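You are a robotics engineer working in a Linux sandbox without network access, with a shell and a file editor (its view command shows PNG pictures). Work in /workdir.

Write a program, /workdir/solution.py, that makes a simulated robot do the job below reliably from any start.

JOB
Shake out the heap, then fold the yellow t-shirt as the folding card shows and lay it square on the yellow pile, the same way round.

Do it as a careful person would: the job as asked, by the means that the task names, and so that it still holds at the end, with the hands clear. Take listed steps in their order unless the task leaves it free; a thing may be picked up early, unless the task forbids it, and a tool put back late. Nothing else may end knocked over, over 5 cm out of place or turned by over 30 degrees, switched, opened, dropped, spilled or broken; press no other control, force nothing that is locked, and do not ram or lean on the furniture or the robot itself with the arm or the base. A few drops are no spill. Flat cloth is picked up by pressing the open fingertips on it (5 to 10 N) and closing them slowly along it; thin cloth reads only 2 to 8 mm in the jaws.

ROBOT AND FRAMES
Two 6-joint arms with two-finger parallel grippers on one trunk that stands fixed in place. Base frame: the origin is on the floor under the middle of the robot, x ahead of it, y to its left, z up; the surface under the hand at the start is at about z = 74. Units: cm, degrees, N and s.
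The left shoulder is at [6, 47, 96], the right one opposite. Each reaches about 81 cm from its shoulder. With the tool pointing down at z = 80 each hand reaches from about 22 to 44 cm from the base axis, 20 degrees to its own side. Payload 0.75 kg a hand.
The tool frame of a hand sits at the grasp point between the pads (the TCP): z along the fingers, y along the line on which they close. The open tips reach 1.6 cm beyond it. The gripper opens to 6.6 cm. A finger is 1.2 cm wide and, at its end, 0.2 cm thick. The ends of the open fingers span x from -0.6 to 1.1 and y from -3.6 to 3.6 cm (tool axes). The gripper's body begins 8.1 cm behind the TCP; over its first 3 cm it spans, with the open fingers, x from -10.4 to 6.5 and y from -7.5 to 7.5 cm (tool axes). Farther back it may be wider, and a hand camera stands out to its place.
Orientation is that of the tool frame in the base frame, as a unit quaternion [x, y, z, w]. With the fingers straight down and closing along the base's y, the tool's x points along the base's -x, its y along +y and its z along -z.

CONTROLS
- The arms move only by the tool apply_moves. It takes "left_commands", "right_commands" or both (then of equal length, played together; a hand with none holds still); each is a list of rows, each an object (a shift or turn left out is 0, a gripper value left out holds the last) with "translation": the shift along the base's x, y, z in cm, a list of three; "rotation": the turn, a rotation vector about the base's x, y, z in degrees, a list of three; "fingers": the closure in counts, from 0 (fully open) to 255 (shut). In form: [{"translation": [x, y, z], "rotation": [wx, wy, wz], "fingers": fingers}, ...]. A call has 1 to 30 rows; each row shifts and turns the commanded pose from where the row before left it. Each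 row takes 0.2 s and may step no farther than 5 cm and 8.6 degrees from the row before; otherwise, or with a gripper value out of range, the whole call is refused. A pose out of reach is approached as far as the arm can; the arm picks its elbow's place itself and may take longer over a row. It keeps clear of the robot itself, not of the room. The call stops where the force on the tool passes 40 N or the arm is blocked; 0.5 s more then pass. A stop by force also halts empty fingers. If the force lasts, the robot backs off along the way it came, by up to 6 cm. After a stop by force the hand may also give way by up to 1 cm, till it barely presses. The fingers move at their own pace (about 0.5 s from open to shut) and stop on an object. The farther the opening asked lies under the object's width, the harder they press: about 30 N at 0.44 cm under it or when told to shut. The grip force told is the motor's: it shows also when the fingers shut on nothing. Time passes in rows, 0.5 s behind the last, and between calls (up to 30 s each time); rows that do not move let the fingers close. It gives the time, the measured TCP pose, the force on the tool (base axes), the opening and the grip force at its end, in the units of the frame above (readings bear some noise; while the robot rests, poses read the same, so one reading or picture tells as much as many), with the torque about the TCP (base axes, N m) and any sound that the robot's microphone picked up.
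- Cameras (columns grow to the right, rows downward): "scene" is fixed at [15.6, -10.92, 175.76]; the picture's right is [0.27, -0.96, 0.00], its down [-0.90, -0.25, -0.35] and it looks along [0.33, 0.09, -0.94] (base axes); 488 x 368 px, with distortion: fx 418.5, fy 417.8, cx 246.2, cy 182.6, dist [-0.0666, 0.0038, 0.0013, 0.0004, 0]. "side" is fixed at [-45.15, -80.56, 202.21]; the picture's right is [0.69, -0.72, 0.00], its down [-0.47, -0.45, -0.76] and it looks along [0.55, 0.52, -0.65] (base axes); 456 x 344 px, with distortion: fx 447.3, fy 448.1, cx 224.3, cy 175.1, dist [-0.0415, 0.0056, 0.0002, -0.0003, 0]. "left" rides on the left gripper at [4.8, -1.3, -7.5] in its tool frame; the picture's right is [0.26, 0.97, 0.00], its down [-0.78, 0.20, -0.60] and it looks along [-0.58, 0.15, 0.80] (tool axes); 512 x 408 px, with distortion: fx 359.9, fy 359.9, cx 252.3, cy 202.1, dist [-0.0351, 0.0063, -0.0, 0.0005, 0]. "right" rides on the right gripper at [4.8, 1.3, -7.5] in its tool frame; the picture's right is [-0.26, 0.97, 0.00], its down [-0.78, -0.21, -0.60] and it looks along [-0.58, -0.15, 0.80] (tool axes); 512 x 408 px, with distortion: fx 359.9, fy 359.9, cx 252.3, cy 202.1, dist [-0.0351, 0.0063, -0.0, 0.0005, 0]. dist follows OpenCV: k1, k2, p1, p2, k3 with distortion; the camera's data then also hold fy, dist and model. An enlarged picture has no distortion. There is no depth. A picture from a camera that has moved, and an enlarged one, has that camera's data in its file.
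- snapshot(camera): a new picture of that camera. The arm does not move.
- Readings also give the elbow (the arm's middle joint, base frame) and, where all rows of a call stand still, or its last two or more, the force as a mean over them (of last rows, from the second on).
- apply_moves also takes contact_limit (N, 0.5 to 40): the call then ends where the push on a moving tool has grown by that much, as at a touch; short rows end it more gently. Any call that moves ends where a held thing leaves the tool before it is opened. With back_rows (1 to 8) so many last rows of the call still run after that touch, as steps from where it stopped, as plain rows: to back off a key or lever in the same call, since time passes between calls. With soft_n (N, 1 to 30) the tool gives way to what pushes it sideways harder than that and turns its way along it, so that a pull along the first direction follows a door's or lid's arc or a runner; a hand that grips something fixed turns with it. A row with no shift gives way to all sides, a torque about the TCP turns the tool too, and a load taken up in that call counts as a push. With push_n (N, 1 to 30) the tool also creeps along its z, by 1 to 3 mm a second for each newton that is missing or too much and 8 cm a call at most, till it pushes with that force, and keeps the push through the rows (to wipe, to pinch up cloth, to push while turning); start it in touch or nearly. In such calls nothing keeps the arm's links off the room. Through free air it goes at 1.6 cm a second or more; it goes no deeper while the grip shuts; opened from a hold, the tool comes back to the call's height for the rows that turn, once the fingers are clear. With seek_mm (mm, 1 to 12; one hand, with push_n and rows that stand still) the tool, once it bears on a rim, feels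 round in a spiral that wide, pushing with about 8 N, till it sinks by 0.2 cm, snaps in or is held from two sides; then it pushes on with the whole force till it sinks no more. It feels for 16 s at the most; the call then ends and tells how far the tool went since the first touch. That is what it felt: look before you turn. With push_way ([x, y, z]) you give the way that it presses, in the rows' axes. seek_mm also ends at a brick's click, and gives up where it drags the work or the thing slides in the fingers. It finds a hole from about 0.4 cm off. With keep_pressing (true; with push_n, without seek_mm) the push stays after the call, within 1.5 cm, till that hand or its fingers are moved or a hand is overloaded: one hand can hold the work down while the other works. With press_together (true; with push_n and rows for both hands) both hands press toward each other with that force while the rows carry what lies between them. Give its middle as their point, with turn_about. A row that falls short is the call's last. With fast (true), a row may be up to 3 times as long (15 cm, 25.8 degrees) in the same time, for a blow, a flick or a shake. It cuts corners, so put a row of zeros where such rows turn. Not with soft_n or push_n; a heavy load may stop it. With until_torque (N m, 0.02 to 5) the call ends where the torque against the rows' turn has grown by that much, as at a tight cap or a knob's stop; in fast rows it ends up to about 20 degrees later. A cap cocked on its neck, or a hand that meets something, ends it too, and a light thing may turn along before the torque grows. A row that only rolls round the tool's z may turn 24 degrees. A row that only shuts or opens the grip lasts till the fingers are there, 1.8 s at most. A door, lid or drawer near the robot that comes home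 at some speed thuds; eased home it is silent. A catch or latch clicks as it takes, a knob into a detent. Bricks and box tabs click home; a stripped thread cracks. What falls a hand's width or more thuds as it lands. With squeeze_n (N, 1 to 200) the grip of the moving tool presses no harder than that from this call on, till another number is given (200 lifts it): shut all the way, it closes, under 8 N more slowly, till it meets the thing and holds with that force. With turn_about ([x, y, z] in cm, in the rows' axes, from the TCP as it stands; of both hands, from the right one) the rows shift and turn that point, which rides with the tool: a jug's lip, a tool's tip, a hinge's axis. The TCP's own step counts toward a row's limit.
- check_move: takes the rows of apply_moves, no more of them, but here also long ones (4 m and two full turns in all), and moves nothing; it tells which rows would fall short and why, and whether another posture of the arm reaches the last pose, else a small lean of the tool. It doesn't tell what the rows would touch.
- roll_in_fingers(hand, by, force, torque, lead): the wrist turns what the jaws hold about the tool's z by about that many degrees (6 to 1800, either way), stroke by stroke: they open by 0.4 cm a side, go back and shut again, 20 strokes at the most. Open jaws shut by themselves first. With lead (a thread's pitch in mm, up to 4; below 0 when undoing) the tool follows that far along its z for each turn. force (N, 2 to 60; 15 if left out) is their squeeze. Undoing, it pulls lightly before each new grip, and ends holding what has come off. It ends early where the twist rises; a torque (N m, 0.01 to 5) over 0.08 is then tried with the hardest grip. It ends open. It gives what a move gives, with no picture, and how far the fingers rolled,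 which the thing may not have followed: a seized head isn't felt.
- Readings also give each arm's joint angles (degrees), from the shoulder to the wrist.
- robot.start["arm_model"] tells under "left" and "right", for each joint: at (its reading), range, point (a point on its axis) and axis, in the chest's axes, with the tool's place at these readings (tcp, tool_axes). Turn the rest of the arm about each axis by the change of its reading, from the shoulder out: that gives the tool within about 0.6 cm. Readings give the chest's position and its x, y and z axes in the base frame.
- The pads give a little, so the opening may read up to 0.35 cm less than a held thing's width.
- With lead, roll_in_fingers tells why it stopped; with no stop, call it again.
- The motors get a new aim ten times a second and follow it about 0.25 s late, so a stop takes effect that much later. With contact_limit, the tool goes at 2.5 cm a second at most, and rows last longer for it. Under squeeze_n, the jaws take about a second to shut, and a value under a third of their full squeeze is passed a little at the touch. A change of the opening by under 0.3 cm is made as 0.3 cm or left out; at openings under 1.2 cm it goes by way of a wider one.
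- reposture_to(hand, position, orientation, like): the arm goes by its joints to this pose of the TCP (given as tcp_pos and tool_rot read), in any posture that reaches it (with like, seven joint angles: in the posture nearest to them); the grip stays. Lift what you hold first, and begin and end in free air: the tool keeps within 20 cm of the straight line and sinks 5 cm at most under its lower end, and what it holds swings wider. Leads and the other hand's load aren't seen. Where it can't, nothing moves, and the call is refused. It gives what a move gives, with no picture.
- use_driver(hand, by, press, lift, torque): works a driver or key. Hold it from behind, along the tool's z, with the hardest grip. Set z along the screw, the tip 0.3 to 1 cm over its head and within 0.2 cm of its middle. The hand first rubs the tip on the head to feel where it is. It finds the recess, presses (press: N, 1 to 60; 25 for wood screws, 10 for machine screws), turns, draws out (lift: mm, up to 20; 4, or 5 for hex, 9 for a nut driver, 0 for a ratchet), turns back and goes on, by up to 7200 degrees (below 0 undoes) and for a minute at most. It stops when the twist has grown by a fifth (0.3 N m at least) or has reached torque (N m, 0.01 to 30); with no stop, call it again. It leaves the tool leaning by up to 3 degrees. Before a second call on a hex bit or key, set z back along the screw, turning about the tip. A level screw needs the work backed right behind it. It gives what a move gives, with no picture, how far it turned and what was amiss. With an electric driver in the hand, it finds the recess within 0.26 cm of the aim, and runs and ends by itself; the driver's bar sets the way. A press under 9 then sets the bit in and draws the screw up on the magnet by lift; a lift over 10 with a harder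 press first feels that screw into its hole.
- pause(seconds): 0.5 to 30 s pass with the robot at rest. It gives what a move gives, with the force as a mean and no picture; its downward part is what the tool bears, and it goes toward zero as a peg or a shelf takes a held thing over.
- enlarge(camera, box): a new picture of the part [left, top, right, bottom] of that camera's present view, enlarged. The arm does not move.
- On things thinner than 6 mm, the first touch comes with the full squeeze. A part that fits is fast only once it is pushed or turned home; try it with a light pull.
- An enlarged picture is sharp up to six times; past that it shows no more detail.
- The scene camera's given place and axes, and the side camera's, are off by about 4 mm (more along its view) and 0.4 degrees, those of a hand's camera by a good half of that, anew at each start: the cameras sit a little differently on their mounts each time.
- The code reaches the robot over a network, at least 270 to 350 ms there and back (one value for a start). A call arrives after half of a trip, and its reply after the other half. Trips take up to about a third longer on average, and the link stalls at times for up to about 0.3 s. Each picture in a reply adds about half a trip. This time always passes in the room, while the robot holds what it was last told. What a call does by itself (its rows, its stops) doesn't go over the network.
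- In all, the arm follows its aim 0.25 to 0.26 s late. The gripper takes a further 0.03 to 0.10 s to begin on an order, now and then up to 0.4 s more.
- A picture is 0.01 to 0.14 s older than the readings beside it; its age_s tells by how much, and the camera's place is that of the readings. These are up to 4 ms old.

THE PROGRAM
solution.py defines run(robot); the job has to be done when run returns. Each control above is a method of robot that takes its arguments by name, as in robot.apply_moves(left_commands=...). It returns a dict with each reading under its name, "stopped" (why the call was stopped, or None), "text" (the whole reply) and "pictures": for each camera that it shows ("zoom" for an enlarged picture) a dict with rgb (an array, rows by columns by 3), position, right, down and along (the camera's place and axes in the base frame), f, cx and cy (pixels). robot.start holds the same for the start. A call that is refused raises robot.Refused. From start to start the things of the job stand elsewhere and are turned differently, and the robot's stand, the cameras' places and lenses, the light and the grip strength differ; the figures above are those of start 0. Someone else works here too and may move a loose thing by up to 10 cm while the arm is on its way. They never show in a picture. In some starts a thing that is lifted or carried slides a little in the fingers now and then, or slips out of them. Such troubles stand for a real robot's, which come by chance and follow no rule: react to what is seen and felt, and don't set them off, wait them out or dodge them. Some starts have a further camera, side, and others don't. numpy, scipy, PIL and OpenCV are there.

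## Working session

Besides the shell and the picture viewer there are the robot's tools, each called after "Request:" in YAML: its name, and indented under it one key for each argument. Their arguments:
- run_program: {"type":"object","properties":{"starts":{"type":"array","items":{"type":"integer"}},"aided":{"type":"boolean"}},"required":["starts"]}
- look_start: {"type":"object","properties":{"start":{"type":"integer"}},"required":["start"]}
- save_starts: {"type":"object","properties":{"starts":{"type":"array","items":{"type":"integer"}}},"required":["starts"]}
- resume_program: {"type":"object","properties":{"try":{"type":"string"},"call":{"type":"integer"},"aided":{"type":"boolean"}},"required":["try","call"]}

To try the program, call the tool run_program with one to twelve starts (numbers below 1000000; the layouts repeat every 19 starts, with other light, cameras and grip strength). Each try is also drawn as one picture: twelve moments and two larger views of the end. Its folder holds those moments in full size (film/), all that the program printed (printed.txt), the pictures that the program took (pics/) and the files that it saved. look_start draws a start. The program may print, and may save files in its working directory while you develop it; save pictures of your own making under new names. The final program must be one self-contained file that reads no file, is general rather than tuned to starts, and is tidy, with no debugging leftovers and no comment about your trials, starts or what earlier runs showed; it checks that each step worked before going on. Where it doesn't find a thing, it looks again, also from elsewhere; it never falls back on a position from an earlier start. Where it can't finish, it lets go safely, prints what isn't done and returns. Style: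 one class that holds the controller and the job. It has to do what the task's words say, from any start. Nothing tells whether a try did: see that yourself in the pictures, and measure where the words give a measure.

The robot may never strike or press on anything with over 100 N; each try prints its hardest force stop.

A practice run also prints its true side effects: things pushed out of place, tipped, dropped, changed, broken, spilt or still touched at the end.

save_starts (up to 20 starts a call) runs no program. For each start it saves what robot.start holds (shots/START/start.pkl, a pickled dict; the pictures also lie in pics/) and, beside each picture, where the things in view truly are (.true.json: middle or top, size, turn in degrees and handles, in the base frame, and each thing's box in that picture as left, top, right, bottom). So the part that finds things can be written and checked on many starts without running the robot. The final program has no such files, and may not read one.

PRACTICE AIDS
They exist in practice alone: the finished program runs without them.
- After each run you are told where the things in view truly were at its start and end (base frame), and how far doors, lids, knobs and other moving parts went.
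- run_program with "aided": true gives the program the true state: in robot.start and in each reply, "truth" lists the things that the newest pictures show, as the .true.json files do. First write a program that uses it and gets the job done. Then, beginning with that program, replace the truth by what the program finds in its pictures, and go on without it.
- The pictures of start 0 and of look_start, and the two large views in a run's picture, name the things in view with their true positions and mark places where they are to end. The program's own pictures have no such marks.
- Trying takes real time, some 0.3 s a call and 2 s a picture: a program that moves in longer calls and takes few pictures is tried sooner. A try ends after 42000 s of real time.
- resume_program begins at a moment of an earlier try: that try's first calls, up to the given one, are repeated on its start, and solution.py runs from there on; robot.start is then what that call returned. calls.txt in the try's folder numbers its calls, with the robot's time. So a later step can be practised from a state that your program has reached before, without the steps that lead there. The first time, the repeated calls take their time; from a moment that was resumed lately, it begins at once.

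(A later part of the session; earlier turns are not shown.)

```bash
cd /workdir && sed -n 1,420p src/b_job.py
```

```text
class ShirtFolder:
    """The controller and the job."""

    def __init__(self, robot):
        self.robot, self.state = robot, robot.start
        self.scene = robot.start['pictures']['scene']
        self.errors = np.zeros(len(ERROR_SIZES))
        self.aim, self.sent, self.held = {}, {}, set()
        self.view = self.shirt = self.rim = None
        self.free = self.obstacles = self.edge = self.right_limit = None
        self.frame = self.pile = self.side_shift = None
        self.pile_top, self.print_spot, self.pile_was = PILE_TOP, PRINT_SPOT, []
        for hand in HANDS:
            self.resync(hand)

    # ------------------------------------------------------------ moving

    def call(self, control, **arguments):
        reply = getattr(self.robot, control)(**arguments)
        if 'left_tcp_pos' in reply:
            self.state = reply
        return reply

    def reading(self, hand):
        rotation = Rotation.from_quat(self.state[hand + '_tool_rot'])
        direction = rotation.apply(UP)
        tip, lean = self.state[hand + '_tcp_pos'] + FINGERTIP * direction, lean_of(direction)
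        twist = bearing((swing(lean).inv() * rotation).apply([-1, 0, 0]))
        return np.r_[tip, lean, outward(hand, tip) + wrap(twist - outward(hand, tip))]

    def width(self, hand):
        return self.state[hand + '_gripper_width']

    def error(self, hand, pose):
        """What a pose that the motors read lacks, to be the pose that the scene camera sees."""
        direction = swing(pose[3:5]).apply(-UP)
        shift, turn = error_terms(hand, pose[:3], direction, self.scene['position'])
        turned = Rotation.from_rotvec(turn @ self.errors).apply(direction)
        return np.r_[shift @ self.errors, 0, lean_of(turned) - pose[3:5], 0]

    def where(self, hand):
        return self.reading(hand) + self.error(hand, self.reading(hand))

    def for_motors(self, hand, pose):
        return within_reach(hand, pose - self.error(hand, within_reach(hand, pose)))

    def resync(self, hand):
        self.sent[hand], self.aim[hand] = self.reading(hand), self.where(hand)

    def lag(self, hand):
        """How far the soft arm trails its command."""
        return np.r_[np.clip(self.sent[hand] - self.reading(hand), -2.2, 2.2)[:3], 0, 0, 0]

    def gap(self):
        return norm((self.where('left') - self.where('right'))[:3])

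    def raised(self, hands, height):
        return {hand: self.aim[hand] + height * RISE for hand in hands}

    def carrying(self, hand, point, lean=(0, 0), twist=None):
        """A pose at point, twisted as asked or as now, as far as that is easy on the wrist."""
        twist = self.aim[hand][5] if twist is None else twist
        return np.r_[point, lean, np.clip(twist, outward(hand, point) - 150, outward(hand, point) + 150)]

    def rows(self, leg, hands, speed):
        """Rows for one leg: it may name poses for hands, an opening and a least number of rows."""
        routes = {hand: np.vstack([self.aim[hand], leg.get(hand, self.aim[hand])]) for hand in hands}
        count = max(len(route) + int(norm(np.diff(route * (3, 3, 3, 1, 1, 1), axis=0)).sum() / 6)
                    for route in routes.values())
        paths = {hand: np.array([self.sent[hand]] + [self.for_motors(hand, pose) if hand in leg else self.sent[hand]
                                                     for pose in resampled(route, np.linspace(0, 1, count)[1:])])
                 for hand, route in routes.items()}
        steps = np.diff(list(paths.values()), axis=1)
        turns = (norm(steps[..., 3:5]) + abs(steps[..., 5])) / (21 if speed > PLAIN_SPEED else 7.5)
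        effort = np.r_[0, np.cumsum(np.maximum(norm(steps[..., :3]) / speed, turns).max(0) + 1e-6)]
        marks = np.linspace(0, effort[-1], 1 + max(int(np.ceil(effort[-1])), leg.get('rows', 1)))
        rows = {}
        for hand in hands:
            poses = resampled(paths[hand], marks, effort)
            turned = Rotation.concatenate([orientation(pose) for pose in poses])
            shifts = np.diff(poses[:, :3] - FINGERTIP * turned.apply(UP), axis=0)
            rotations = (turned[1:] * turned[:-1].inv()).as_rotvec(degrees=True)
            rows[hand] = [{'translation': shift.tolist(), 'rotation': rotation.tolist()}
                          for shift, rotation in zip(shifts, rotations)]
            if 'opening' in leg:
                opening = leg['opening'][hand] if isinstance(leg['opening'], dict) else leg['opening']
                rows[hand][0]['fingers'] = round(255 * (1 - opening / FULL_OPENING))
            self.aim[hand], self.sent[hand] = routes[hand][-1], poses[-1]
        return rows

    def move(self, *legs, speed=PLAIN_SPEED, leeway=4.5, **options):
        """Play legs one after another; speed is in cm a row. Raises if stopped or if a grip is lost."""
        hands = [hand for hand in HANDS if any(hand in leg for leg in legs)]
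        parts = [self.rows(leg, hands, leg.get('speed', speed)) for leg in legs]
        rows = {hand + '_commands': [row for part in parts for row in part[hand]] for hand in hands}
        if max(leg.get('speed', speed) for leg in legs) > PLAIN_SPEED:
            options['fast'] = True
        for first in range(0, len(rows[hands[0] + '_commands']), 30):
            self.call('apply_moves', **{name: some[first:first + 30] for name, some in rows.items()}, **options)
            if self.state['stopped']:
                break
        astray = [hand for hand in hands if norm((self.sent[hand] - self.reading(hand))[:3]) > leeway]
        for hand in hands if self.state['stopped'] else astray:
            self.resync(hand)
        emptied = {hand for hand in self.held if self.width(hand) < 0.02}
        self.held -= emptied
        expect(not emptied, 'the shirt slipped from the fingers')
        expect(not self.state['stopped'], f"a move was stopped ({self.state['stopped']})")
        expect(not astray, 'a hand did not get where it was sent')

    def follow(self, stages, **options):
        """Take both hands through a list of poses for the two."""
        self.move({hand: [poses[hand] for poses in stages] for hand in HANDS}, **options)

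    def park(self, *hands):
        hands = hands or HANDS
        self.move({hand: self.aim[hand] + max(88 - self.aim[hand][2], 0) * RISE for hand in hands},
                  {hand: np.r_[PARKED[hand], 0, 0, outward(hand, PARKED[hand])] for hand in hands}, speed=12, leeway=15)
        for hand in hands:
            if norm(self.lag(hand)) > 1.3:
                self.resync(hand)

    def press(self, force, down, *legs):
        """Press the fingertips down from the given poses, and keep them pressed through the legs."""
        self.move(down, {'rows': 4}, *legs, push_n=force, push_way=[0, 0, -1], squeeze_n=60)
        for hand in down:
            self.sent[hand][2] = self.aim[hand][2] = self.reading(hand)[2] - 0.6

    def let_go(self, *hands):
        """Open the hands, draw them back along their fingers and take them out of the view."""
        self.held -= set(hands)
        back = {hand: self.aim[hand] + np.r_[swing(self.aim[hand][3:5]).apply(5.5 * UP), 0, 0, 0] for hand in hands}
        for _ in range(2):
            with suppress(RuntimeError):
                self.move({'opening': 3.2, 'rows': 2}, back, {hand: pose + 4 * RISE for hand, pose in back.items()}, speed=3)
                break
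        self.park(*hands)

    def smooth_and_let_go(self, *hands):
        """Open the fingers along the table, which undoes their pinch, and take the hands away."""
        self.held -= set(hands)
        self.press(3, {hand: self.aim[hand] + self.lag(hand) - 0.5 * RISE for hand in hands}, {'opening': 4.5})
        self.let_go(*hands)

    def shake(self, *hands):
        down, up = self.raised(hands, -12), self.raised(hands, 0)
        self.move(down, {}, up, {}, down, {}, up, {}, speed=14)

    # ------------------------------------------------------------ looking

    def snapshot(self, camera):
        return self.call('snapshot', camera=camera)['pictures'][camera]

    def look(self, *others):
        """Find the pile, the shirt, and the part of the shirt's rim that shows against the table.

        Other pictures fill in what the scene camera does not show.
        """
        self.scene = self.snapshot('scene')
        pictures = [self.scene, *others]
        if self.side_shift is not None:
            side = self.snapshot('side')
            pictures.append({**side, 'position': side['position'] + self.side_shift})
        self.view = view = merged(*map(top_view, pictures))
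        if 'left' not in self.held and self.print_spot is not None:
            piles = (find_folded(top_view(picture, self.pile_top), self.print_spot, self.pile) for picture in pictures)
            self.pile = next((pile for pile in piles if pile is not None), self.pile)
        cloth, cover = cloth_in(view), self.pile_cover(0.8)
        fingers = bool(self.held) & (view.green < 0.6 * ndimage.maximum_filter(view.green, 5 * PIXELS))
        hidden = grow(shrink(~cloth & (fingers | ~view.wood), 0.4), 1.2) | grow(cover, 0.6)
        self.shirt = grow(largest(shrink(cloth & ~cover, 0.6)), 1.0) & cloth & ~cover
        self.rim = GRID[border(self.shirt) & ~hidden]

    def pile_cover(self, margin):
        """What the pile, with a margin round it, hides of the table."""
        camera, cover = np.array(self.scene['position']), np.zeros(GRID_SHAPE, bool)
        for z in (TABLE, self.pile_top) if self.pile is not None else ():
            spots = camera[:2] + (GRID - camera[:2]) * (camera[2] - z) / (camera[2] - TABLE)
            cover |= (abs(local(spots, self.pile)) < FOLDED_HALF + margin).all(-1)
        return cover

    def shirt_shows(self):
        return self.shirt.sum() > 100 * PIXELS ** 2

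    def find_shirt(self):
        """Look until the shirt and the pile show; the last time also with the cameras of the free hands."""
        for hands in ((), (), sorted(set(HANDS) - self.held)):
            self.look(*(picture for hand in hands for picture in self.pictures_from(hand)))
            if self.pile is not None and self.shirt_shows():
                return
        raise RuntimeError(f"the {'yellow pile' if self.pile is None else 'shirt'} is not to be seen")

    def pictures_from(self, hand):
        """Pictures of the table on a hand's own side, taken with its camera."""
        pictures = []
        for y in np.sign(SHOULDER[hand][1]) * np.array([12, 26, 40]):
            self.move({hand: np.r_[26, y, 104, 0, 0, 0], 'opening': FULL_OPENING}, {}, speed=10)
            picture, pose = dict(self.snapshot(hand)), self.reading(hand)
            error = self.error(hand, pose)
            turn = orientation(pose + error) * orientation(pose).inv()
            picture['position'] = pose[:3] + error[:3] + turn.apply(picture['position'] - pose[:3])
            pictures.append({**picture, **{axis: turn.apply(picture[axis]) for axis in ('right', 'down', 'along')}})
        self.park(hand)
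        return pictures

    def survey(self):
        """Find the pile and the free part of the table, and learn where the hands truly are."""
        self.park()
        self.find_shirt()
        self.edge, turn = find_front_edge(self.view)
        expect(abs(turn) < 28, 'the table does not lie in reach of both hands')
        self.find_free_table()
        self.calibrate()
        if not sample(self.view.seen, [(self.edge + 8, self.right_limit - 4), (50, self.right_limit - 4)]).all():
            self.bring_in_side_camera()
            self.find_shirt()
            self.find_free_table()

    def bring_in_side_camera(self):
        """Use the side camera, if there is one, lined up with the scene camera by the print on the pile."""
        if 'side' in self.robot.start['pictures']:
            pile = find_folded(top_view(self.snapshot('side'), PILE_TOP), PRINT_SPOT, self.pile)
            self.side_shift = at((0, 0) if pile is None else place(PRINT_SPOT, self.pile) - place(PRINT_SPOT, pile), 0)

    def find_free_table(self):
        """Note what part of the table is free, and where that ends on the right."""
        self.free = self.view.wood | self.view.yellow | self.view.purple
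        self.obstacles = GRID[grow(shrink(~self.free, 1.0), 1.0) & (GRID[..., 0] > self.edge + 4)]
        x, y = self.obstacles.T
        self.right_limit = y[(x < 54) & (y < min(-10, GRID[self.shirt][:, 1].min() - 2))].max(initial=-65)

    def far_limit(self, right, left):
        """Where the free table ends, ahead of the robot, between two values of y."""
        x, y = self.obstacles.T
        return x[(x > 52) & (y > right) & (y < left)].min(initial=90)

    def off_card(self, pose):
        """Whether a gripper stays clear of the card, which leans back from where the free table ends."""
        parts = pose[:3] + orientation(pose).apply([(0, 0, 0), (-11, 0, -11.5)])
        return all(x + 1.5 - 0.25 * (z - TABLE) < self.far_limit(y - 4, y + 4) for x, y, z in parts)

    def pile_side(self):
        return self.pile[1] - half_spans(self.pile)[1] - 0.7

    def showing_poses(self, hand):
        """Varied poses in which the scene camera sees the fingertips from the side, over the table."""
        random, camera = np.random.default_rng(0), np.array(self.scene['position'])
        side = 1 if hand == 'left' else -1
        low, high = np.array([33, -15, 88]), np.array([min(52, self.far_limit(-20, 30) - 12), 32, 92])
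        backdrop = shrink(ndimage.binary_fill_holes(self.free) & (GRID[..., 0] > self.edge), 3)
        for _ in range(6000):
            tip = random.uniform(low, high) * (1, side, 1)
            lean = random.uniform(15, 55) * heading(random.uniform(0, 360))
            pose = np.r_[tip, lean, outward(hand, tip) + random.uniform(-50, 50)]
            sight = orientation(pose).inv().apply(unit(camera - tip))
            if (abs(sight[1]) > 0.7 and -0.6 < sight[0] < 0.2 and arm_can(hand, tip, lean[None])[0]
                    and sample(backdrop, camera + (tip - camera) * (camera[2] - TABLE) / (camera[2] - tip[2])) > 0.5):
                yield pose

    def calibrate(self):
        """Fit the arms' errors to where the scene camera sees the fingertips."""
        terms, measured = [], []
        for hand in HANDS:
            wanted = len(measured) + 2 * 11
            for pose in islice(self.showing_poses(hand), 25):
                self.move({hand: pose, 'opening': 0}, {}, speed=10)
                tip, rotation = self.reading(hand)[:3], orientation(self.reading(hand))
                pixels = project(self.scene, tip + 6 * np.array([(1, 0, 0), (-1, 0, 0), (0, 1, 0), (0, -1, 0)]))
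                box = np.clip([pixels.min(0), pixels.max(0)], 0, self.scene['rgb'].shape[1::-1]).astype(int)
                picture = self.call('enlarge', camera='scene', box=box.ravel().tolist())['pictures']['zoom']
                seen = find_fingertips(picture, tip, rotation)
                if seen is not None:
                    terms.extend(error_terms(hand, tip, rotation.apply(UP), self.scene['position'])[0])
                    measured.extend(seen - tip[:2])
                if len(measured) == wanted:
                    break
            self.park(hand)
        if measured:
            self.errors = fit_errors(terms, measured)
        for hand in HANDS:
            self.aim[hand] = self.sent[hand] + self.error(hand, self.sent[hand])

    # ------------------------------------------------------------ gripping cloth

    def grip(self, hand, cost, pose, opening, sweep=(0, 0)):
        return SimpleNamespace(cost=cost, pose=pose, bulk=bulk(hand, pose), opening=opening, sweep=np.r_[sweep, 0, 0, 0, 0])

    def corner_grips(self, hand, corner, deeper=0.0, opening=3.5):
        """Pinches near a corner, with both fingertips level on the cloth."""
        depth, leans = depth_in(self.shirt) - deeper, np.arange(-10, 47, 2.0)
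        spots = GRID[(norm(GRID - corner) < 5.5 + 2 * deeper) & (depth >= 1.2) & (GRID[..., 0] > self.edge + 1.2)][::2]
        error = self.error(hand, within_reach(hand, np.r_[corner, TABLE, 0, 0, 0]))[:3]
        for turn in np.arange(-96, 101, 8.0):
            twist = outward(hand, corner) + turn
            jaw = heading(twist + 90) * opening / 2
            fit = spots[np.minimum(sample(depth, spots + jaw), sample(depth, spots - jaw)) >= 0.6]
            tips = np.column_stack([fit, np.full(len(fit), TABLE)])
            cost = norm(fit - corner)[:, None] + 0.02 * abs(leans) + 0.003 * abs(turn)
            cost[~arm_can(hand, tips[:, None] - error, leans[:, None] * heading(twist), 58.2)] = np.inf
            if np.isfinite(cost).any():
                spot, lean = np.unravel_index(cost.argmin(), cost.shape)
                pose = np.r_[tips[spot], leans[lean] * heading(twist), twist]
                if off_deck(pose) > 1:
                    yield self.grip(hand, cost.min(), pose, opening)

    def edge_grips(self, hand, spot, outer, opening, tilt, leeway=(-30, 30), most_turn=115, sweeps=True):
        """Pinches in which one finger stays on a spot, while the other comes from the bearing outer.

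        That one is lower by tilt, runs along the table and sweeps the cloth's edge up against the first.
        """
        tip, leans = at(spot, TABLE), np.arange(-26, 47, 2.0)
        true_tip = tip - self.error(hand, within_reach(hand, np.r_[tip, 0, 0, 0]))[:3]
        for turn in np.arange(-most_turn, most_turn + 1, 3.0):
            twist = outward(hand, spot) + turn
            askew = wrap(twist + 90 - outer, 180)
            way = heading(outer + askew)
            vectors = leans[:, None] * heading(twist) - tilt * way
            cost = (leans / 30) ** 2 + 0.001 * abs(turn) + (askew / 25) ** 2
            possible = np.flatnonzero(arm_can(hand, true_tip, vectors, 58.2) & (leeway[0] <= askew <= leeway[1])
                                      & arm_can(hand, true_tip + at(way * opening / 2, 0), vectors, 58.4))
            for index in possible[cost[possible].argsort()][::3]:
                pose = np.r_[tip, vectors[index], twist]
                if min(off_deck(pose), off_deck(pose + np.r_[way * opening / 2, 0, 0, 0, 0])) > 1:
                    yield self.grip(hand, cost[index], pose, opening, way * sweeps)

    def nearest_grips(self, hand, corner, deeper=0.0):
        """Pinches at a corner, or else as near to it as the hand can get."""
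        rim = GRID[border(self.shirt)][::15]
        for point in [corner, *rim[norm(rim - corner).argsort()]]:
            grips = list(self.corner_grips(hand, point, deeper))
            if self.choose({hand: grips}):
                return grips
        return []

    def choose(self, options):
        """The best of the hands' grips that keep the arms apart, or None."""
        holding = [bulk(hand, self.aim[hand]) for hand in self.held]
        for some in sorted(product(*options.values()), key=lambda some: sum(grip.cost for grip in some)):
            grips = dict(zip(options, some))
            landing = (bulk(hand, grip.pose + z * RISE) for hand, grip in grips.items() for z in (0, 4, 8))
            if ((len(some) < 2 or clearance(some[0].bulk, some[1].bulk) > 0.5)
                    and all(clearance(arm, other) > 2.4 for other in holding for arm in landing)):
                return grips
        return None

    def pinch(self, grips, force, thickness):
        """Press the open fingertips on the cloth and close them along it."""
        def above(height):
            return {hand: grip.pose + grip.opening / 2 * grip.sweep + height * RISE for hand, grip in grips.items()}

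        def stroke(share):
            return {'opening': {hand: max(grip.opening * (1 - share), 1.3) * (share < 1) for hand, grip in grips.items()},
                    **{hand: down[hand] - (min(share + 0.2, 1) * grip.opening / 2 + 0.08 * force) * grip.sweep
                       - 0.11 * share * grip.opening * RISE for hand, grip in grips.items()}}

        self.move({**above(12), 'opening': {hand: grip.opening for hand, grip in grips.items()}, 'speed': 12}, {},
                  {**above(1.8 + thickness), 'speed': 3.5})
        down = {hand: self.aim[hand] + self.lag(hand) - (1.2 + 0.7 * thickness) * RISE for hand in grips}
        sweeping = any(grip.sweep.any() for grip in grips.values())
        strokes = [{'rows': 3}, *map(stroke, (0.2, 0.45, 0.7, 1))] if sweeping else []
        self.press(force, down, *strokes, {'opening': 0})

    def take(self, options, force=7, thickness=0.3, least=(0.1, 0.1, 0.1)):
        """Pinch the cloth; a hand that catches too little smooths it and reaches further in.

        least gives, for each try, the width that the fingers have to read.
        """
        held_before = set(self.held)
        for deeper, width in zip((0, 0.4, 0.8), least):
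            grips = self.choose({hand: some for hand, some in options(deeper).items() if hand not in self.held})
            expect(grips, 'a part of the shirt is out of reach')
            self.pinch(grips, force, thickness)
            self.held |= {hand for hand in grips if width < self.width(hand) < 2.2}
            missed = [hand for hand in grips if hand not in self.held]
            if not missed:
                return
            self.move({hand: self.aim[hand] + grips[hand].opening / 2 * grips[hand].sweep + 0.6 * RISE for hand in missed}, speed=1.5)
            self.smooth_and_let_go(*missed)
            if self.held == held_before:
                self.find_shirt()
        raise RuntimeError('the fingers did not catch the cloth')

    def take_corner(self, hand, find):
        """Take the corner that a function finds in the shirt's outline."""
        self.take(lambda deeper: {hand: self.nearest_grips(hand, find(self.shirt), deeper)}, force=6)

    # ------------------------------------------------------------ shaking out

    def shake_out(self):
        """Spread the shirt out by one of its sides; if it was held by other corners, the hands go on to the next."""
        self.take_loose_corner()
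        for _ in range(2):
            self.take_side()
            self.spread_out()
            if not self.far_side() and not hem_lies_free(self.edge + 23, self.shirt):
                self.take_corner('right', far_left_corner)
                self.spread_out()
            if self.far_side():
                self.let_go('left')
                self.find_shirt()
                return
            self.put_down('left')
            self.take_corner('right', lambda shirt: furthest(GRID[shirt], (-1, 1)))
        raise RuntimeError('the shirt did not come to lie open')

    def take_side(self):
        """Go from corner to corner until the left hand holds a corner of the hem, and the right one the sleeve above it."""
        for _ in range(3):
            self.hang_and_trail(65)
            self.take_corner('left', trailing_corner)
            self.hang_and_drape()
            if hem_lies_free(self.edge + 23, self.shirt):
                self.put_down('left')
                self.take_corner('left', far_left_corner)
                self.hang_and_drape()
            elsewhere = norm(GRID - self.aim['right'][:2] - (3, 0)) > 13
            self.put_down('right')
            sleeve = find_sleeve(self.shirt, elsewhere)
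```

```bash
cd /workdir && sed -n 420,700p src/b_job.py
```

```text
            sleeve = find_sleeve(self.shirt, elsewhere)
            self.take_corner('right', partial(free_corner, elsewhere, self.edge + 15.5))
            if not sleeve or sleeve.side > 0:
                return
            self.put_down('left')
        raise RuntimeError('the hands did not get hold of a side of the shirt')

    def put_down(self, hand):
        """Let go of a corner, clear of the table's edge."""
        self.move({hand: self.carrying(hand, at(self.aim[hand][:2] + (2 if hand == 'right' else 5, 0), TABLE + 2))})
        self.let_go(hand)
        self.find_shirt()

    def take_loose_corner(self):
        """Take a corner of the heap with the right hand; the left one fetches it if it is too far for that."""
        self.find_shirt()
        corner = loose_corner(self.shirt)
        left, right = (min((norm(grip.pose[:2] - corner) for grip in self.nearest_grips(hand, corner)), default=99)
                       for hand in HANDS)
        if right <= max(left, 3.3):
            self.take_corner('right', loose_corner)
            return
        self.take_corner('left', loose_corner)
        self.lay_aside()
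        self.find_shirt()
        self.take_corner('right', lambda shirt: furthest(GRID[shirt], (0, 1)))

    def lay_aside(self):
        """Lay what is held on the free part of the table, with the held part to the left, and let go."""
        hands, x = sorted(self.held), max(38, self.edge + 12)
        places = {'left': -6, 'right': -24} if len(hands) == 2 else {hands[0]: -14}

        def over(z, onward=0):
            return {hand: self.carrying(hand, (x, places[hand] + onward, z)) for hand in hands}

        self.move({**self.raised(hands, 8), 'speed': 4}, over(115, 19), over(115), over(94),
                  {**over(TABLE + 2, min(self.pile_side() - 5, 3) - max(places.values())), 'speed': 4}, speed=7)
        self.let_go(*hands)

    def hang_and_trail(self, length):
        """Shake the shirt by one corner, then trail it over the table so that its lowest corner lies free.

        length is how far it hangs down at most; if it turns out to be much shorter, it is trailed once more.
        """
        x, first = max(40, self.edge + 14), min(self.pile_side() - 4, 10)
        last = max(first - length + 15, self.right_limit + 3)
        self.move({**self.raised(['right'], 8), 'speed': 4}, {'right': self.carrying('right', (41, -15, TABLE + length + 3))},
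                  speed=10)
        self.shake('right')
        self.move({'right': self.carrying('right', (x, first, TABLE + length - 7)), 'speed': 7}, {},
                  {'right': self.carrying('right', (x, first, TABLE + length - 14))},
                  {'right': self.carrying('right', (x, last, TABLE + length - first + last))})
        self.find_shirt()
        corner = trailing_corner(self.shirt)
        if norm(corner - SHOULDER['left'][:2]) > 68 and length > 45:
            self.hang_and_trail(max(length - max(first - 6 - corner[1], 8), 38))

    def hang_and_drape(self):
        """Shake the shirt by two opposite corners and drape it so that a third lies free."""
        gap = np.clip(self.gap() + 6, 30, 49.5)
        y = min(self.pile_side() - 3, max(8, self.right_limit + 55))

        def both(x, z, slack=0):
            return {'left': self.carrying('left', (x, y, z)), 'right': self.carrying('right', (x, y - gap + slack, z))}

        start = min(max(62, self.edge + 36), self.far_limit(y - gap + 10, y + 5) - 4)
        self.move({**self.raised(['left'], 6), 'speed': 3}, both(44, 100), both(46, 124), speed=8)
        self.shake(*HANDS)
        last = both(self.edge + 5.5, TABLE + 3, 2)
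        last['left'] = self.carrying('left', last['left'][:3], twist=last['left'][5] - 110)
        self.move(both(start, 109), both(self.edge + 6, 90), {**last, 'speed': 5})
        self.find_shirt()

    def stretched(self, left, right, gap):
        """Poses at two points, with the right one shifted along y so that they are gap apart."""
        left, right = within_reach('left', np.r_[left, 0, 0, 0])[:3], np.array(right, float)
        right[1] = left[1] - np.sqrt(max(gap ** 2 - (right - left)[0] ** 2 - (right - left)[2] ** 2, 400))
        return {'left': self.carrying('left', left), 'right': self.carrying('right', right)}

    def choose_frame(self):
        """Decide where the flat shirt is to lie: between the things on the table, with its collar to the right.

        Returns the y along which the left hand carries the hem, and the x up to which the table is free there.
        """
        hem = max(min(self.right_limit + 53, self.pile_side() - 4, 12), self.right_limit + 49.5, min(self.pile_side() - 6, 6))
        far = self.far_limit(hem - 16, hem + 2)
        middle = np.clip(far - 22, 35.5, max(38.5, 32 + 0.6 * hem))
        self.frame = np.array([max(self.edge + 12.3, middle), hem + HEM_CORNER[1], -90.0])
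        return hem - 2, far

    def spread_out(self):
        """Shake the shirt by two corners and unroll it on the table toward the robot. The left hand keeps its hold."""
        (y, far), way = self.choose_frame(), heading(175)
        ends = place([(-12.5, -33), (-22, 0)], self.frame)

        def stage(rest, lift=0, back=0):
            hanging = np.maximum(rest + (ends - ends[1]) @ way, 0)[:, None]
            left, right = np.hstack([ends - way * (hanging + 6 * min(rest / 22, 1) - back), TABLE + 1.7 + hanging + lift])
            left[0] = min(left[0], 61, far - 3)
            return self.stretched(left, right + max(ROBOT_FRONT + 1.5 - right[0], 0) * np.array([1, 0, 1.5]), 32)

        self.move({**self.raised(HANDS, 5), 'speed': 3}, stage(49, 13, 24), speed=7)
        self.shake(*HANDS)
        self.move(stage(49, 5), {'rows': 2}, speed=4)
        self.follow([stage(rest) for rest in np.linspace(49, 0, 25)], speed=4)
        self.let_go('right')
        self.find_shirt()

    # ------------------------------------------------------------ measuring the shirt in its frame

    def own_cloth(self):
        return local(GRID[self.shirt], self.frame)

    def far_corners(self):
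        """The far corner of the hem and the tip of the far sleeve."""
        own = self.own_cloth()
        return furthest(own[own[:, 1] < max(-15, own[:, 1].min() + 1)], (1, -1)), furthest(own, (1, 0.1))

    def side_at(self, side, low, high):
        """Where the cloth ends on one side of the middle line, between two places along it."""
        own = self.own_cloth()
        return side * np.median([(side * own[abs(own[:, 1] - v) < 0.3, 0]).max(initial=0)
                                 for v in np.linspace(low, high, 9)])

    def middle_at(self, low, high):
        return (self.side_at(1, low, high) + self.side_at(-1, low, high)) / 2

    def end_at(self, end, u):
        """Where the cloth ends toward its collar (1) or its hem (-1), so far beside the middle line."""
        own = self.own_cloth()
        return end * (end * own[abs(own[:, 0] - u) < 0.5, 1]).max(initial=0)

    def ends(self):
        places = np.linspace(-7, 7, 15)
        return np.median([self.end_at(-1, u) for u in places]), np.percentile([self.end_at(1, u) for u in places], 85)

    def side_line(self, side):
        """How far from the middle line a folded side runs at the hem and at the sleeve, and how ragged it is."""
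        u, v = local(self.rim, self.frame).T
        beside = (side * u > 6) & (v > -31) & (v < 6)
        expect(np.ptp(np.r_[v[beside], -12]) > 10, 'a side of the shirt is not to be seen')
        slope, at_sleeve = siegelslopes(side * u[beside], v[beside])
        ragged = np.percentile(abs(side * u[beside] - at_sleeve - slope * v[beside]), 95)
        return np.array([at_sleeve - 33 * slope, at_sleeve]), ragged

    # ------------------------------------------------------------ folding

    def print_shows(self):
        return (self.view.purple & shrink(self.shirt, 2)).sum() > 0.6 * PIXELS ** 2

    def lay_face_down(self):
        """Turn the shirt over until it lies flat and face down. Its near side folds in as it comes down."""
        face_up, was_flat = self.print_shows(), True
        for _ in range(4 + face_up):
            self.turn_over()
            face_up, flat = not face_up or self.print_shows(), self.fit_frame(-6)
            if flat and not face_up and self.near_side_is_in():
                return
            expect(flat or was_flat, 'the shirt stays rumpled')
            was_flat = flat
        raise RuntimeError('the shirt did not come to lie flat')

    def far_side(self):
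        """Points of the rim beside the far corner of the hem and on the far shoulder; None if the shirt does not lie open.

        Where the collar has flopped over, the second point lies further out, where the shoulder is flat.
        """
        (corner, tip), own = self.far_corners(), local(GRID[border(self.shirt)], self.frame)
        ring = own[abs(norm(own - corner) - 1.6) < 0.2]
        sleeve = self.rim[norm(local(self.rim, self.frame) - tip + (0, 2)) < 15]
        if not len(ring) or len(sleeve) < 50 or self.shirt.sum() < 750 * PIXELS ** 2:
            return None
        frame, misfit = register(sleeve, traced(OUTLINE), np.r_[place(tip - SLEEVE_TIP, self.frame), self.frame[2]])
        seam = traced([MID_SHOULDER, *HALF_OUTLINE[2:4]])
        distance, nearest = cKDTree(own).query(local(place(seam, frame), self.frame))
        flat = (distance < 1.6).argmax()
        spots = place([furthest(ring, (-1, -1)), own[nearest[flat]]], self.frame)
        fits = norm(tip - SLEEVE_TIP) < 14 and abs(frame[2] - self.frame[2]) < 24 and np.median(misfit) < 0.6
        return SimpleNamespace(spots=spots, shoulder=seam[flat]) if fits and 33 < norm(spots[0] - spots[1]) < 50 else None

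    def far_side_grips(self, deeper):
        side = self.far_side()
        expect(side, 'the shirt does not lie open')
        along = unit(side.spots[0] - side.spots[1])
        ways = unit(normals(self.shirt, side.spots) + (along, -along))
        return {hand: self.edge_grips(hand, spot - (inside + deeper) * way, bearing(way), inside + 1.55 + deeper, 5)
                for hand, spot, way, inside in zip(HANDS, side.spots, ways, (2.4, 2.0))}

    def turn_over(self):
        """Lift the far side by its hem and its shoulder, shake the shirt and trail it, taut, toward the robot.

        The side by which it is held, with its sleeve, is folded in at the end.
        """
        self.take(self.far_side_grips)
        held = np.array([HEM_CORNER + (-1.8, 1.8), self.far_side().shoulder - (0.3, 1.5)])
        (y, far), taut = self.choose_frame(), np.ptp(held[:, 1])
        gap = np.clip(taut, self.gap() - 0.3, self.gap() + (4 if self.gap() > 34 else 2))
        y -= max(taut - gap, 0)
        side, lengths = self.frame[0] + HEM_CORNER[0] + 2.3, HEM_CORNER[0] + held[:, 0]
        spare = np.clip(min(67, far - 2) - side, 0, 7)

        def stage(share, over=0):
            heights = lengths + share * (3.5 - lengths)
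            x = side + spare * (1 - share) - trailing(lengths, heights) + (0, 1.2 * min(over, 9))
            return self.stretched(*np.column_stack([x, (y, y), TABLE + 1.7 + heights + over]), gap)

        self.move({**self.raised(HANDS, 5), 'speed': 3}, self.stretched((50, y, 129), (50, 0, 125.5), gap), speed=7)
        self.shake(*HANDS)
        self.move(stage(0, 13), {'rows': 2}, speed=6)
        self.follow([stage(0, 9)] + [stage(share) for share in np.linspace(0, 1, 16) ** 1.6], speed=4)
        self.find_shirt()
        self.fit_frame(2)
        inward = np.clip(held[:, 0] - 18.4 - local([self.aim[hand] for hand in HANDS], self.frame)[:, 0], -2.5, 14)
        ends = self.stretched(*(at(self.aim[hand][:2] + (x, 0), TABLE + 1.7) for hand, x in zip(HANDS, inward)), gap)
        self.move({hand: arc(self.aim[hand], ends[hand], 1.8) for hand in HANDS}, speed=3)
        self.note('down')
        self.smooth_and_let_go(*HANDS)
        self.find_shirt()

    def fit_frame(self, beyond):
        """Fit the frame to the outline beyond a line along the shirt. Returns whether that is a flat shirt's."""
        frame = self.frame
        for _ in range(2):
            u, v = local(self.rim, frame).T
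            expect((u > beyond).sum() > 100, 'the shirt does not lie open')
            frame, _ = register(self.rim[(u > beyond) & ((u < 15) | (v < -10))], traced(OUTLINE), frame)
        own = local(self.rim, frame)
        misfit = cKDTree(traced(OUTLINE)).query(own[own[:, 0] > beyond])[0]
        corners = sample(depth_in(self.shirt), place([HEM_CORNER, SLEEVE_TIP], frame))
        self.misfit = np.r_[np.percentile(misfit, [50, 80, 92, 100]), corners], frame
        if np.median(misfit) > 0.8 or abs(frame[2] - self.frame[2]) > 10:
            return False
        self.frame = frame
        return np.percentile(misfit, 92) < 1.45 and corners.min() > -2.2

    def near_side_is_in(self):
        line, ragged = self.side_line(-1)
        return (abs(line - FOLDED_HALF[0]) < (2.3, 1.7)).all() and ragged < 1.5

    def far_corner_grips(self, deeper):
        """Pinches that close across the shirt, at the far corner of the hem and at the tip of the far sleeve."""
        corner, tip = self.far_corners()
        side = self.side_at(1, corner[1] + 1, corner[1] + 2)
        spot = side - 2.4 - deeper, self.end_at(-1, side - 1.5) + 1.8 + deeper / 2
        grips = {hand: [grip for grip in self.corner_grips(hand, place(point, self.frame), deeper / 2)
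                        if abs(wrap(grip.pose[5] - self.frame[2], 180)) < 36] for hand, point in zip(HANDS, (corner, tip))}
        if not deeper:
            grips['left'] = list(self.edge_grips('left', place(spot, self.frame), self.frame[2] + 90, 3.9, 4)) or grips['left']
        return grips

    def folded_over(self, hand, line, slack, z, lean):
        """A hand's pose mirrored in a line along the shirt, and leaning further as the cloth turns over."""
        pose, across = self.aim[hand], axes(self.frame[2])[0]
        u, v = local(self.where(hand), self.frame)
        return self.carrying(hand, at(place((2 * line - u + slack, v), self.frame), TABLE + z),
                             pose[3:5] + (lean - 2 * pose[3:5] @ across) * across,
                             pose[5] - 2 * wrap(pose[5] - self.frame[2], 180))

    def fold_far_side(self):
        """Fold the far side and its sleeve in; the hands stop short and go the rest by what the camera sees."""
        lines = np.clip(2 * FOLDED_HALF[0] - self.side_line(-1)[0], 8.5, 12)
        self.take(self.far_corner_grips)
        self.move({'left': arc(self.aim['left'], self.folded_over('left', lines[0], 1.8, 2.5, 25), 4),
                   'right': arc(self.aim['right'], self.folded_over('right', lines[1], 3.5, 4.5, 41), 7)}, speed=3)
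        self.find_shirt()
        further = np.clip((2.2, 2.7) * (self.side_line(1)[0] - lines), -1, (4.5, 7))[:, None] * axes(self.frame[2])[0]
        self.move({hand: self.aim[hand] - np.r_[shift, 0, 0, 0, 0] for hand, shift in zip(HANDS, further)}, speed=2)
        self.let_go(*HANDS)
        self.find_shirt()
        line, ragged = self.side_line(1)
        expect(abs(line - lines).max() < 2 and ragged < 1.5, 'the far side did not fold along its line')

    def hem_grips(self, deeper):
        """Pinches that sweep up all layers of the hem, as near to the strip's two sides as the hands can get."""
        grips = dict.fromkeys(HANDS, [])
        for (hand, side), inset in product(zip(HANDS, (1, -1)), (2.1, 3.2, 4.3, 5.4)):
            u = self.side_at(side, -33, -28) - inset * side
            spot = place((u, self.end_at(-1, u) + 3.1 + deeper), self.frame)
            grips[hand] = grips[hand] or list(self.edge_grips(hand, spot, self.frame[2] + 180, 5 + deeper, 7, (-20, 60)))
        return grips
```

```bash
cd /workdir && sed -n 700,964p src/b_job.py
```

```text
    def fold_hem(self):
        """Draw the strip by its hem to where both hands reach its collar, and fold the hem up to that."""
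        self.take(self.hem_grips, force=8, thickness=0.8, least=(0.265, 0.2, 0.14))
        middle, hem_middle = self.middle_at(-2, 7), self.middle_at(-33, -28)
        shoulders = (self.end_at(1, middle - 8.6) + self.end_at(1, middle + 8.6)) / 2
        places = {hand: local(self.aim[hand], self.frame)[0] - hem_middle + middle for hand in HANDS}
        height = self.draw_strip(*place([(hem_middle, -33), (middle, shoulders)], self.frame))

        def carried(hand, short, z, turned):
            point, twist = place((places[hand], shoulders - self.SHORT - short), self.frame), self.aim[hand][5]
            return self.carrying(hand, at(point, TABLE + z), (0, -10) if hand == 'left' else (5, 30),
                                 twist - 2 * turned * wrap(twist + 90 - self.frame[2], 180))

        path = resampled([(20, min(height, 19), 0.4), (14, 17, 0.5), (8, 13, 0.7), (3, 8, 0.9), (0, 4, 1)], np.linspace(0, 1, 9))
        self.follow([kept_apart({hand: carried(hand, *stage) for hand in HANDS}) for stage in path], speed=3)
        self.move({hand: self.aim[hand] + self.lag(hand) * (1, 1, 0, 0, 0, 0) for hand in HANDS})
        self.let_go(*HANDS)
        self.find_shirt()
        fold, collar = self.ends()
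        width = self.side_at(1, fold + 3, collar - 4) - self.side_at(-1, fold + 3, collar - 4)
        expect(abs(width - 20.6) < 1.9 and abs(collar - fold - 24.9) < 1.7, 'the hem did not fold to the right size')

    def draw_strip(self, hem, collar):
        """Raise the hem and carry it along until the collar end has slid into reach. Returns the hem's height."""
        goal, own = np.array([max(39.3, self.edge + 11.6), -11.5]), local(self.rim, self.frame)
        out = goal[0] - hem[0] + 0.7 * (goal - (hem + collar) / 2)[0]
        x, y = self.aim['right'][:2] + (out, 0) - SHOULDER['right'][:2]
        along = min(np.sqrt(74.5 ** 2 - x ** 2) - y, goal[1] - collar[1] - 3)
        height = np.clip(14 + (goal[1] - collar[1] - along - 3) / 0.85, 14, 23)
        self.follow([{hand: self.aim[hand] + np.r_[share * np.array([out, along, height]), 0, 0, 0] for hand in HANDS}
                     for share in ((0.5, 0.2, 0.4), (1, 1, 1))], speed=3)
        self.find_shirt()
        self.frame = self.frame + np.r_[goal - collar, 0]
        for _ in range(2):
            u, v = local(self.rim, self.frame).T
            self.frame, misfit = register(self.rim[(v > -2) & (abs(u) < 17)], own[own[:, 1] > -6], self.frame, 20)
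        expect(np.median(misfit) < 0.8, 'the shirt did not slide along as a whole')
        return height

    # ------------------------------------------------------------ stacking

    def pusher(self, way, length, turn, overhang):
        """The hand and the poses that push the pile by a side, or None.

        overhang is how far the fingers' face may lean over the pile.
        """
        side = round(wrap(way - self.pile[2]) / 90) % 2
        lever = -130 * np.radians(turn) / length
        if abs(lever) > FOLDED_HALF[side] - 4.5:
            return None

        def spot(share, gap):
            middle, now = after_push(self.pile, way, share * length, share * turn)[:2], way + share * turn
            return np.r_[middle - (FOLDED_HALF[1 - side] + gap) * heading(now) + lever * heading(now + 90), now]

        touch = 0.6 - 1.1 * heading(way - self.pile[2])[0]
        for gap, tilt, hand in product((3.6, touch + 2.2, 2.6), range(-12, overhang + 1, 4), HANDS):
            spots = [spot(0, gap), *(spot(share, touch) for share in (0, 0.33, 0.67, 1)), spot(1, 3)]
            for facing, lean in ((180, tilt), (0, 30 - tilt)):
                turns = [wrap(now + facing - outward(hand, (x, y))) for x, y, now in spots]
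                poses = [np.r_[x, y, TABLE + 1.1, lean * heading(now + facing), outward(hand, (x, y)) + turned]
                         for (x, y, now), turned in zip(spots, turns)]
                if (max(np.abs(turns)) < 160 and poses[0][0] > ROBOT_FRONT + 0.9
                        and all(arm_can(hand, pose[:3], pose[None, 3:5], 58.0)[0] and off_deck(pose) > 0.5 for pose in poses)
                        and (heading(way)[0] > -0.7 or self.off_card(poses[0]))):
                    return hand, poses
        return None

    def slide_pile(self, shortfall, enough, overhang=24, keep_left_of=-np.inf):
        """Push the pile until the shortfall of its frame is small enough. Returns whether it is."""
        def room(pile):
            return pile[:2] - (max(self.edge + 9, 37), keep_left_of + half_spans(pile)[1])

        for _ in range(6):
            if shortfall(self.pile) <= enough:
                return True
            options, least_room = [], np.minimum(room(self.pile) - 0.6, 0)
            for push in product(self.pile[2] + np.arange(0, 360, 90), np.arange(2, 19, 1.5), np.arange(-36, 37, 4)):
                end = after_push(self.pile, *push)
                if (room(end) > least_room).all() and shortfall(end) < shortfall(self.pile) - 0.5:
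                    options.append((shortfall(end) + 0.04 * push[1] + 0.045 * abs(push[2]), push))
            plans = ((push, self.pusher(*push, overhang)) for _, push in sorted(options))
            push, plan = next((item for item in plans if item[1]), (None, None))
            if plan is None:
                break
            hand, poses = plan
            self.pile_was.append(self.pile)
            self.move({hand: poses[0] + 14 * RISE, 'opening': FULL_OPENING, 'speed': 10}, {}, {hand: poses[0] + RISE})
            sag = self.lag(hand) * RISE
            self.move({hand: poses[0] + sag}, {hand: [pose + sag for pose in poses[1:-1]], 'speed': 1.3},
                      {hand: poses[-1] + sag})
            self.park(hand)
            self.pile = after_push(self.pile, *push)
            self.look()
        return shortfall(self.pile) <= enough

    def make_room(self):
        """Push the pile aside if it lies where the hem is to be folded."""
        self.slide_pile(lambda pile: max(13.5 - pile[1] + half_spans(pile)[1], 0), 1.5)

    def fetch_pile(self):
        """Push the pile to where the right hand, too, can lay its corner of the shirt on it."""
        def beyond(pile):
            return max(norm(place((-9.2, 6.7), pile) - SHOULDER['right'][:2]) - 72.5, 0)

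        self.slide_pile(lambda pile: beyond(pile) + 0.1 * max(abs(wrap(pile[2] - 8)) - 11, 0), 1.2,
                        keep_left_of=GRID[self.shirt][:, 1].max() + 0.7)
        expect(beyond(self.pile) < 3.5, 'the pile is out of reach of the right hand')

    def collar_grips(self, deeper):
        """Pinches that sweep up all layers of the packet at the two corners beside the collar."""
        collar, grips = self.ends()[1], {}
        for hand, side, outer, tilt in zip(HANDS, (-1, 1), (-38, 45), np.array([12.5, 9]) + 6 * deeper):
            u = self.side_at(side, collar - 9, collar - 3) - 3.25 * side
            sweep = partial(self.edge_grips, hand, place((u, collar - self.BITE - deeper), self.frame), self.frame[2] + outer, 6.4)
            grips[hand] = list(sweep(tilt, (-12, 12), 66)) or sweep(tilt / 2, (-24, 24), 80)
        return grips

    def take_collar_end(self):
        """Take the packet by its collar end. Returns what it is like."""
        self.take(self.collar_grips, force=10, thickness=2, least=(0.47, 0.44, 0.4))
        fold, collar = self.ends()
        near, far = (self.side_at(side, collar - 9, collar - 3) for side in (-1, 1))
        frame = np.r_[place((self.middle_at(fold + 3, collar - 6), fold), self.frame), self.frame[2]]
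        held = {hand: np.r_[self.where(hand)[:3], self.aim[hand][3:]] for hand in HANDS}
        return SimpleNamespace(frame=frame, grips=held, length=collar - fold, half_width=(far - near) / 2,
                               hang=np.mean([local(grip, frame)[1] for grip in held.values()]))

    WIDER, LAND, ONWARD, SHORT, BITE = -0.8, 0.0, 0.0, 3.5, 7.0

    def holding(self, packet, frame, v, z, hung, pitch=0.0):
        """The hands' poses over a frame that lies on the packet's fold and faces as its collar first did.

        As the packet comes to hang, they draw its top edge straight; with pitch they tip that edge over.
        """
        poses, across, turned = {}, axes(frame[2])[0], frame[2] - packet.frame[2]
        for (hand, grip), inward in zip(packet.grips.items(), (1, -1)):
            lean = grip[3:5] @ axes(packet.frame[2]).T @ axes(frame[2])
            ridge = heading(grip[5] + turned) * np.sign(inward * heading(grip[5] + turned) @ across)
            slant = abs(wrap(grip[5] + 90 - packet.frame[2], 180)) + lean @ ridge
            lying = np.r_[place((local(grip, packet.frame)[0], v), frame), z, lean, grip[5] + turned]
            tip = place((-inward * (packet.half_width + self.WIDER), v), frame)
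            twist = max(frame[2] + 90 + inward * pitch, outward(hand, tip) - 165)
            poses[hand] = lying + hung * (np.r_[tip, z, inward * slant * across, twist] - lying)
        return kept_apart(poses)

    def levelled(self, poses):
        """Poses that make up for the arms' sag, but not for the pull of the cloth between the hands."""
        return {hand: pose + self.lag(hand) * (1, 0, 1, 0, 0, 0) for hand, pose in poses.items()}

    def stack(self):
        """Lift the packet by its collar end, swing it round, and lay it down backward on the pile."""
        packet = self.take_collar_end()
        hang, first = packet.hang, packet.frame
        last = np.r_[place((-0.3, self.LAND - packet.length / 2), self.pile), first[2] + wrap(self.pile[2] + 270 - first[2]) - 90]
        high, lifted = PILE_TOP + hang + 4, np.r_[place((0, hang / 2), first), first[2]]
        rising = [(hang - 1, TABLE + 6, 0), (0.7 * hang, TABLE + 0.75 * hang, 0.15), (hang / 2, TABLE + hang + 2, 0.3),
                  (hang / 2, high, 0.3)]
        self.print_spot, self.pile_top = None, PILE_TOP + 2.5
        self.follow([self.holding(packet, first, *stage) for stage in rising]
                    + [self.holding(packet, lifted + share * (last - lifted), 0, high, 0.3 + 0.7 * share)
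                       for share in np.linspace(0.1, 1, 10)], speed=3.5)
        self.note('hang')
        path = resampled([(0, hang + 1.5), (0.5, hang - 0.5), (0.5 * hang, 0.75 * hang), (0.8 * hang, 0.45 * hang),
                          (hang + self.ONWARD, 4)], np.linspace(0, 1, 9))
        laying = [self.holding(packet, last, -v, PILE_TOP + z, 1, pitch) for (v, z), pitch in zip(path, np.linspace(0, 50, 9))]
        self.follow([self.levelled(self.holding(packet, last, 0, high + 1, 1)), self.holding(packet, last, 0, high - 1.5, 1)],
                    speed=2)
        for stages in (laying[:1], laying[1:5], laying[5:]):
            self.follow([self.levelled(poses) for poses in stages], speed=3)
        self.note('laid')
        self.let_go(*HANDS)
        self.check_stack()

    def stroke(self, start, end, height):
        """Brush the shirt on the pile with the spread fingers of the left hand."""
        first, last = (np.r_[point, PILE_TOP + height, 0, 0, self.pile[2] - 180] for point in place([start, end], self.pile))
        self.move({'left': first + 12 * RISE, 'opening': 4, 'speed': 10}, {}, {'left': first + 3 * RISE})
        sag = self.lag('left') * RISE
        self.move({'left': [first + sag, last + sag]}, {'left': last + 8 * RISE}, speed=2.5)

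    def check_stack(self):
        """All of the shirt's print has to show where the pile's did, and no cloth beside the pile."""
        self.look()
        beside = cloth_in(self.view) & (norm(GRID - self.pile[:2]) < 24) & ~self.pile_cover(2.2)
        expect(not shrink(beside, 0.4).any() and not self.shirt_shows(), 'the shirt does not lie square on the pile')
        own = local(GRID[largest(top_view(self.scene, self.pile_top).purple & (norm(GRID - self.pile[:2]) < 15))], self.pile)
        expect(len(own) > 19 * PIXELS ** 2 and (abs(own.mean(0) - PRINT_SPOT) < (3.1, 2.3)).all(),
               'the shirt does not lie smooth and face up on the pile')
        self.print_spot = own.mean(0)

    def clear_pile(self):
        """Take the shirt off the pile, by a part that hangs over or else by its middle."""
        def on_top(deeper):
            spot = at(place((0, 10 * deeper - 2), self.pile), PILE_TOP)
            return {'left': [self.grip('left', 0, within_reach('left', np.r_[spot, 0, 0, outward('left', spot)]), 4.5)]}

        self.look()
        if self.shirt_shows():
            self.take_corner('left', lambda shirt: GRID.reshape(-1, 2)[depth_in(shirt).argmax()])
        else:
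            self.take(on_top, thickness=2.5)
        self.move(self.raised(['left'], 22), speed=4)
        self.lay_aside()
        self.print_spot, self.pile_top = PRINT_SPOT, PILE_TOP
        self.look()

    def note(self, tag):
        pass

    def return_pile(self):
        """Push the pile back the way it came."""
        places = self.pile_was[::-1]
        for goal in places:
            if pile_distance(places[-1], self.pile) > 3.2:
                self.slide_pile(partial(pile_distance, goal), 2.2 if goal is places[-1] else 2.8, 0)
        for goal in places[-1:]:
            self.slide_pile(partial(pile_distance, goal), 4.2, 12)
        self.pile_was = places[-1:]

    # ------------------------------------------------------------ the job

    def attempt(self):
        if self.print_spot is None:
            self.clear_pile()
        if self.pile_was and self.pile[1] < self.pile_was[0][1]:
            self.return_pile()
        self.shake_out()
        self.make_room()
        self.lay_face_down()
        self.fold_far_side()
        self.fold_hem()
        self.fetch_pile()
        self.stack()

    def succeeds(self, step):
        """Run a step. If it goes wrong, say why, take the free hands away and lay down whatever is held."""
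        troubles = RuntimeError, ValueError, IndexError, self.robot.Refused
        try:
            step()
            return True
        except troubles as trouble:
            print(f'A step went wrong: {trouble}.')
        remedies = [partial(self.let_go, hand) for hand in HANDS[::-1] if hand not in self.held]
        if self.held:
            remedies.append(self.lay_aside)
        for remedy in remedies + [partial(self.let_go, hand) for hand in HANDS]:
            with suppress(*troubles):
                remedy()
        return False

    def run(self):
        """Do the job. Where a step goes wrong, the shirt is shaken out and folded anew."""
        ready = any(self.succeeds(self.survey) for _ in range(2))
        stacked = ready and any(self.succeeds(self.attempt) for _ in range(MOST_ATTEMPTS) if self.state['time_s'] < PATIENCE)
        any(self.succeeds(self.return_pile) for _ in range(2))
        if not stacked:
            print('Not done: the shirt does not lie neatly folded on its pile.')
        if self.pile_was and pile_distance(self.pile_was[0], self.pile) > 5:
            print('Not done: the pile is not back in its place.')


def run(robot):
    ShirtFolder(robot).run()
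```

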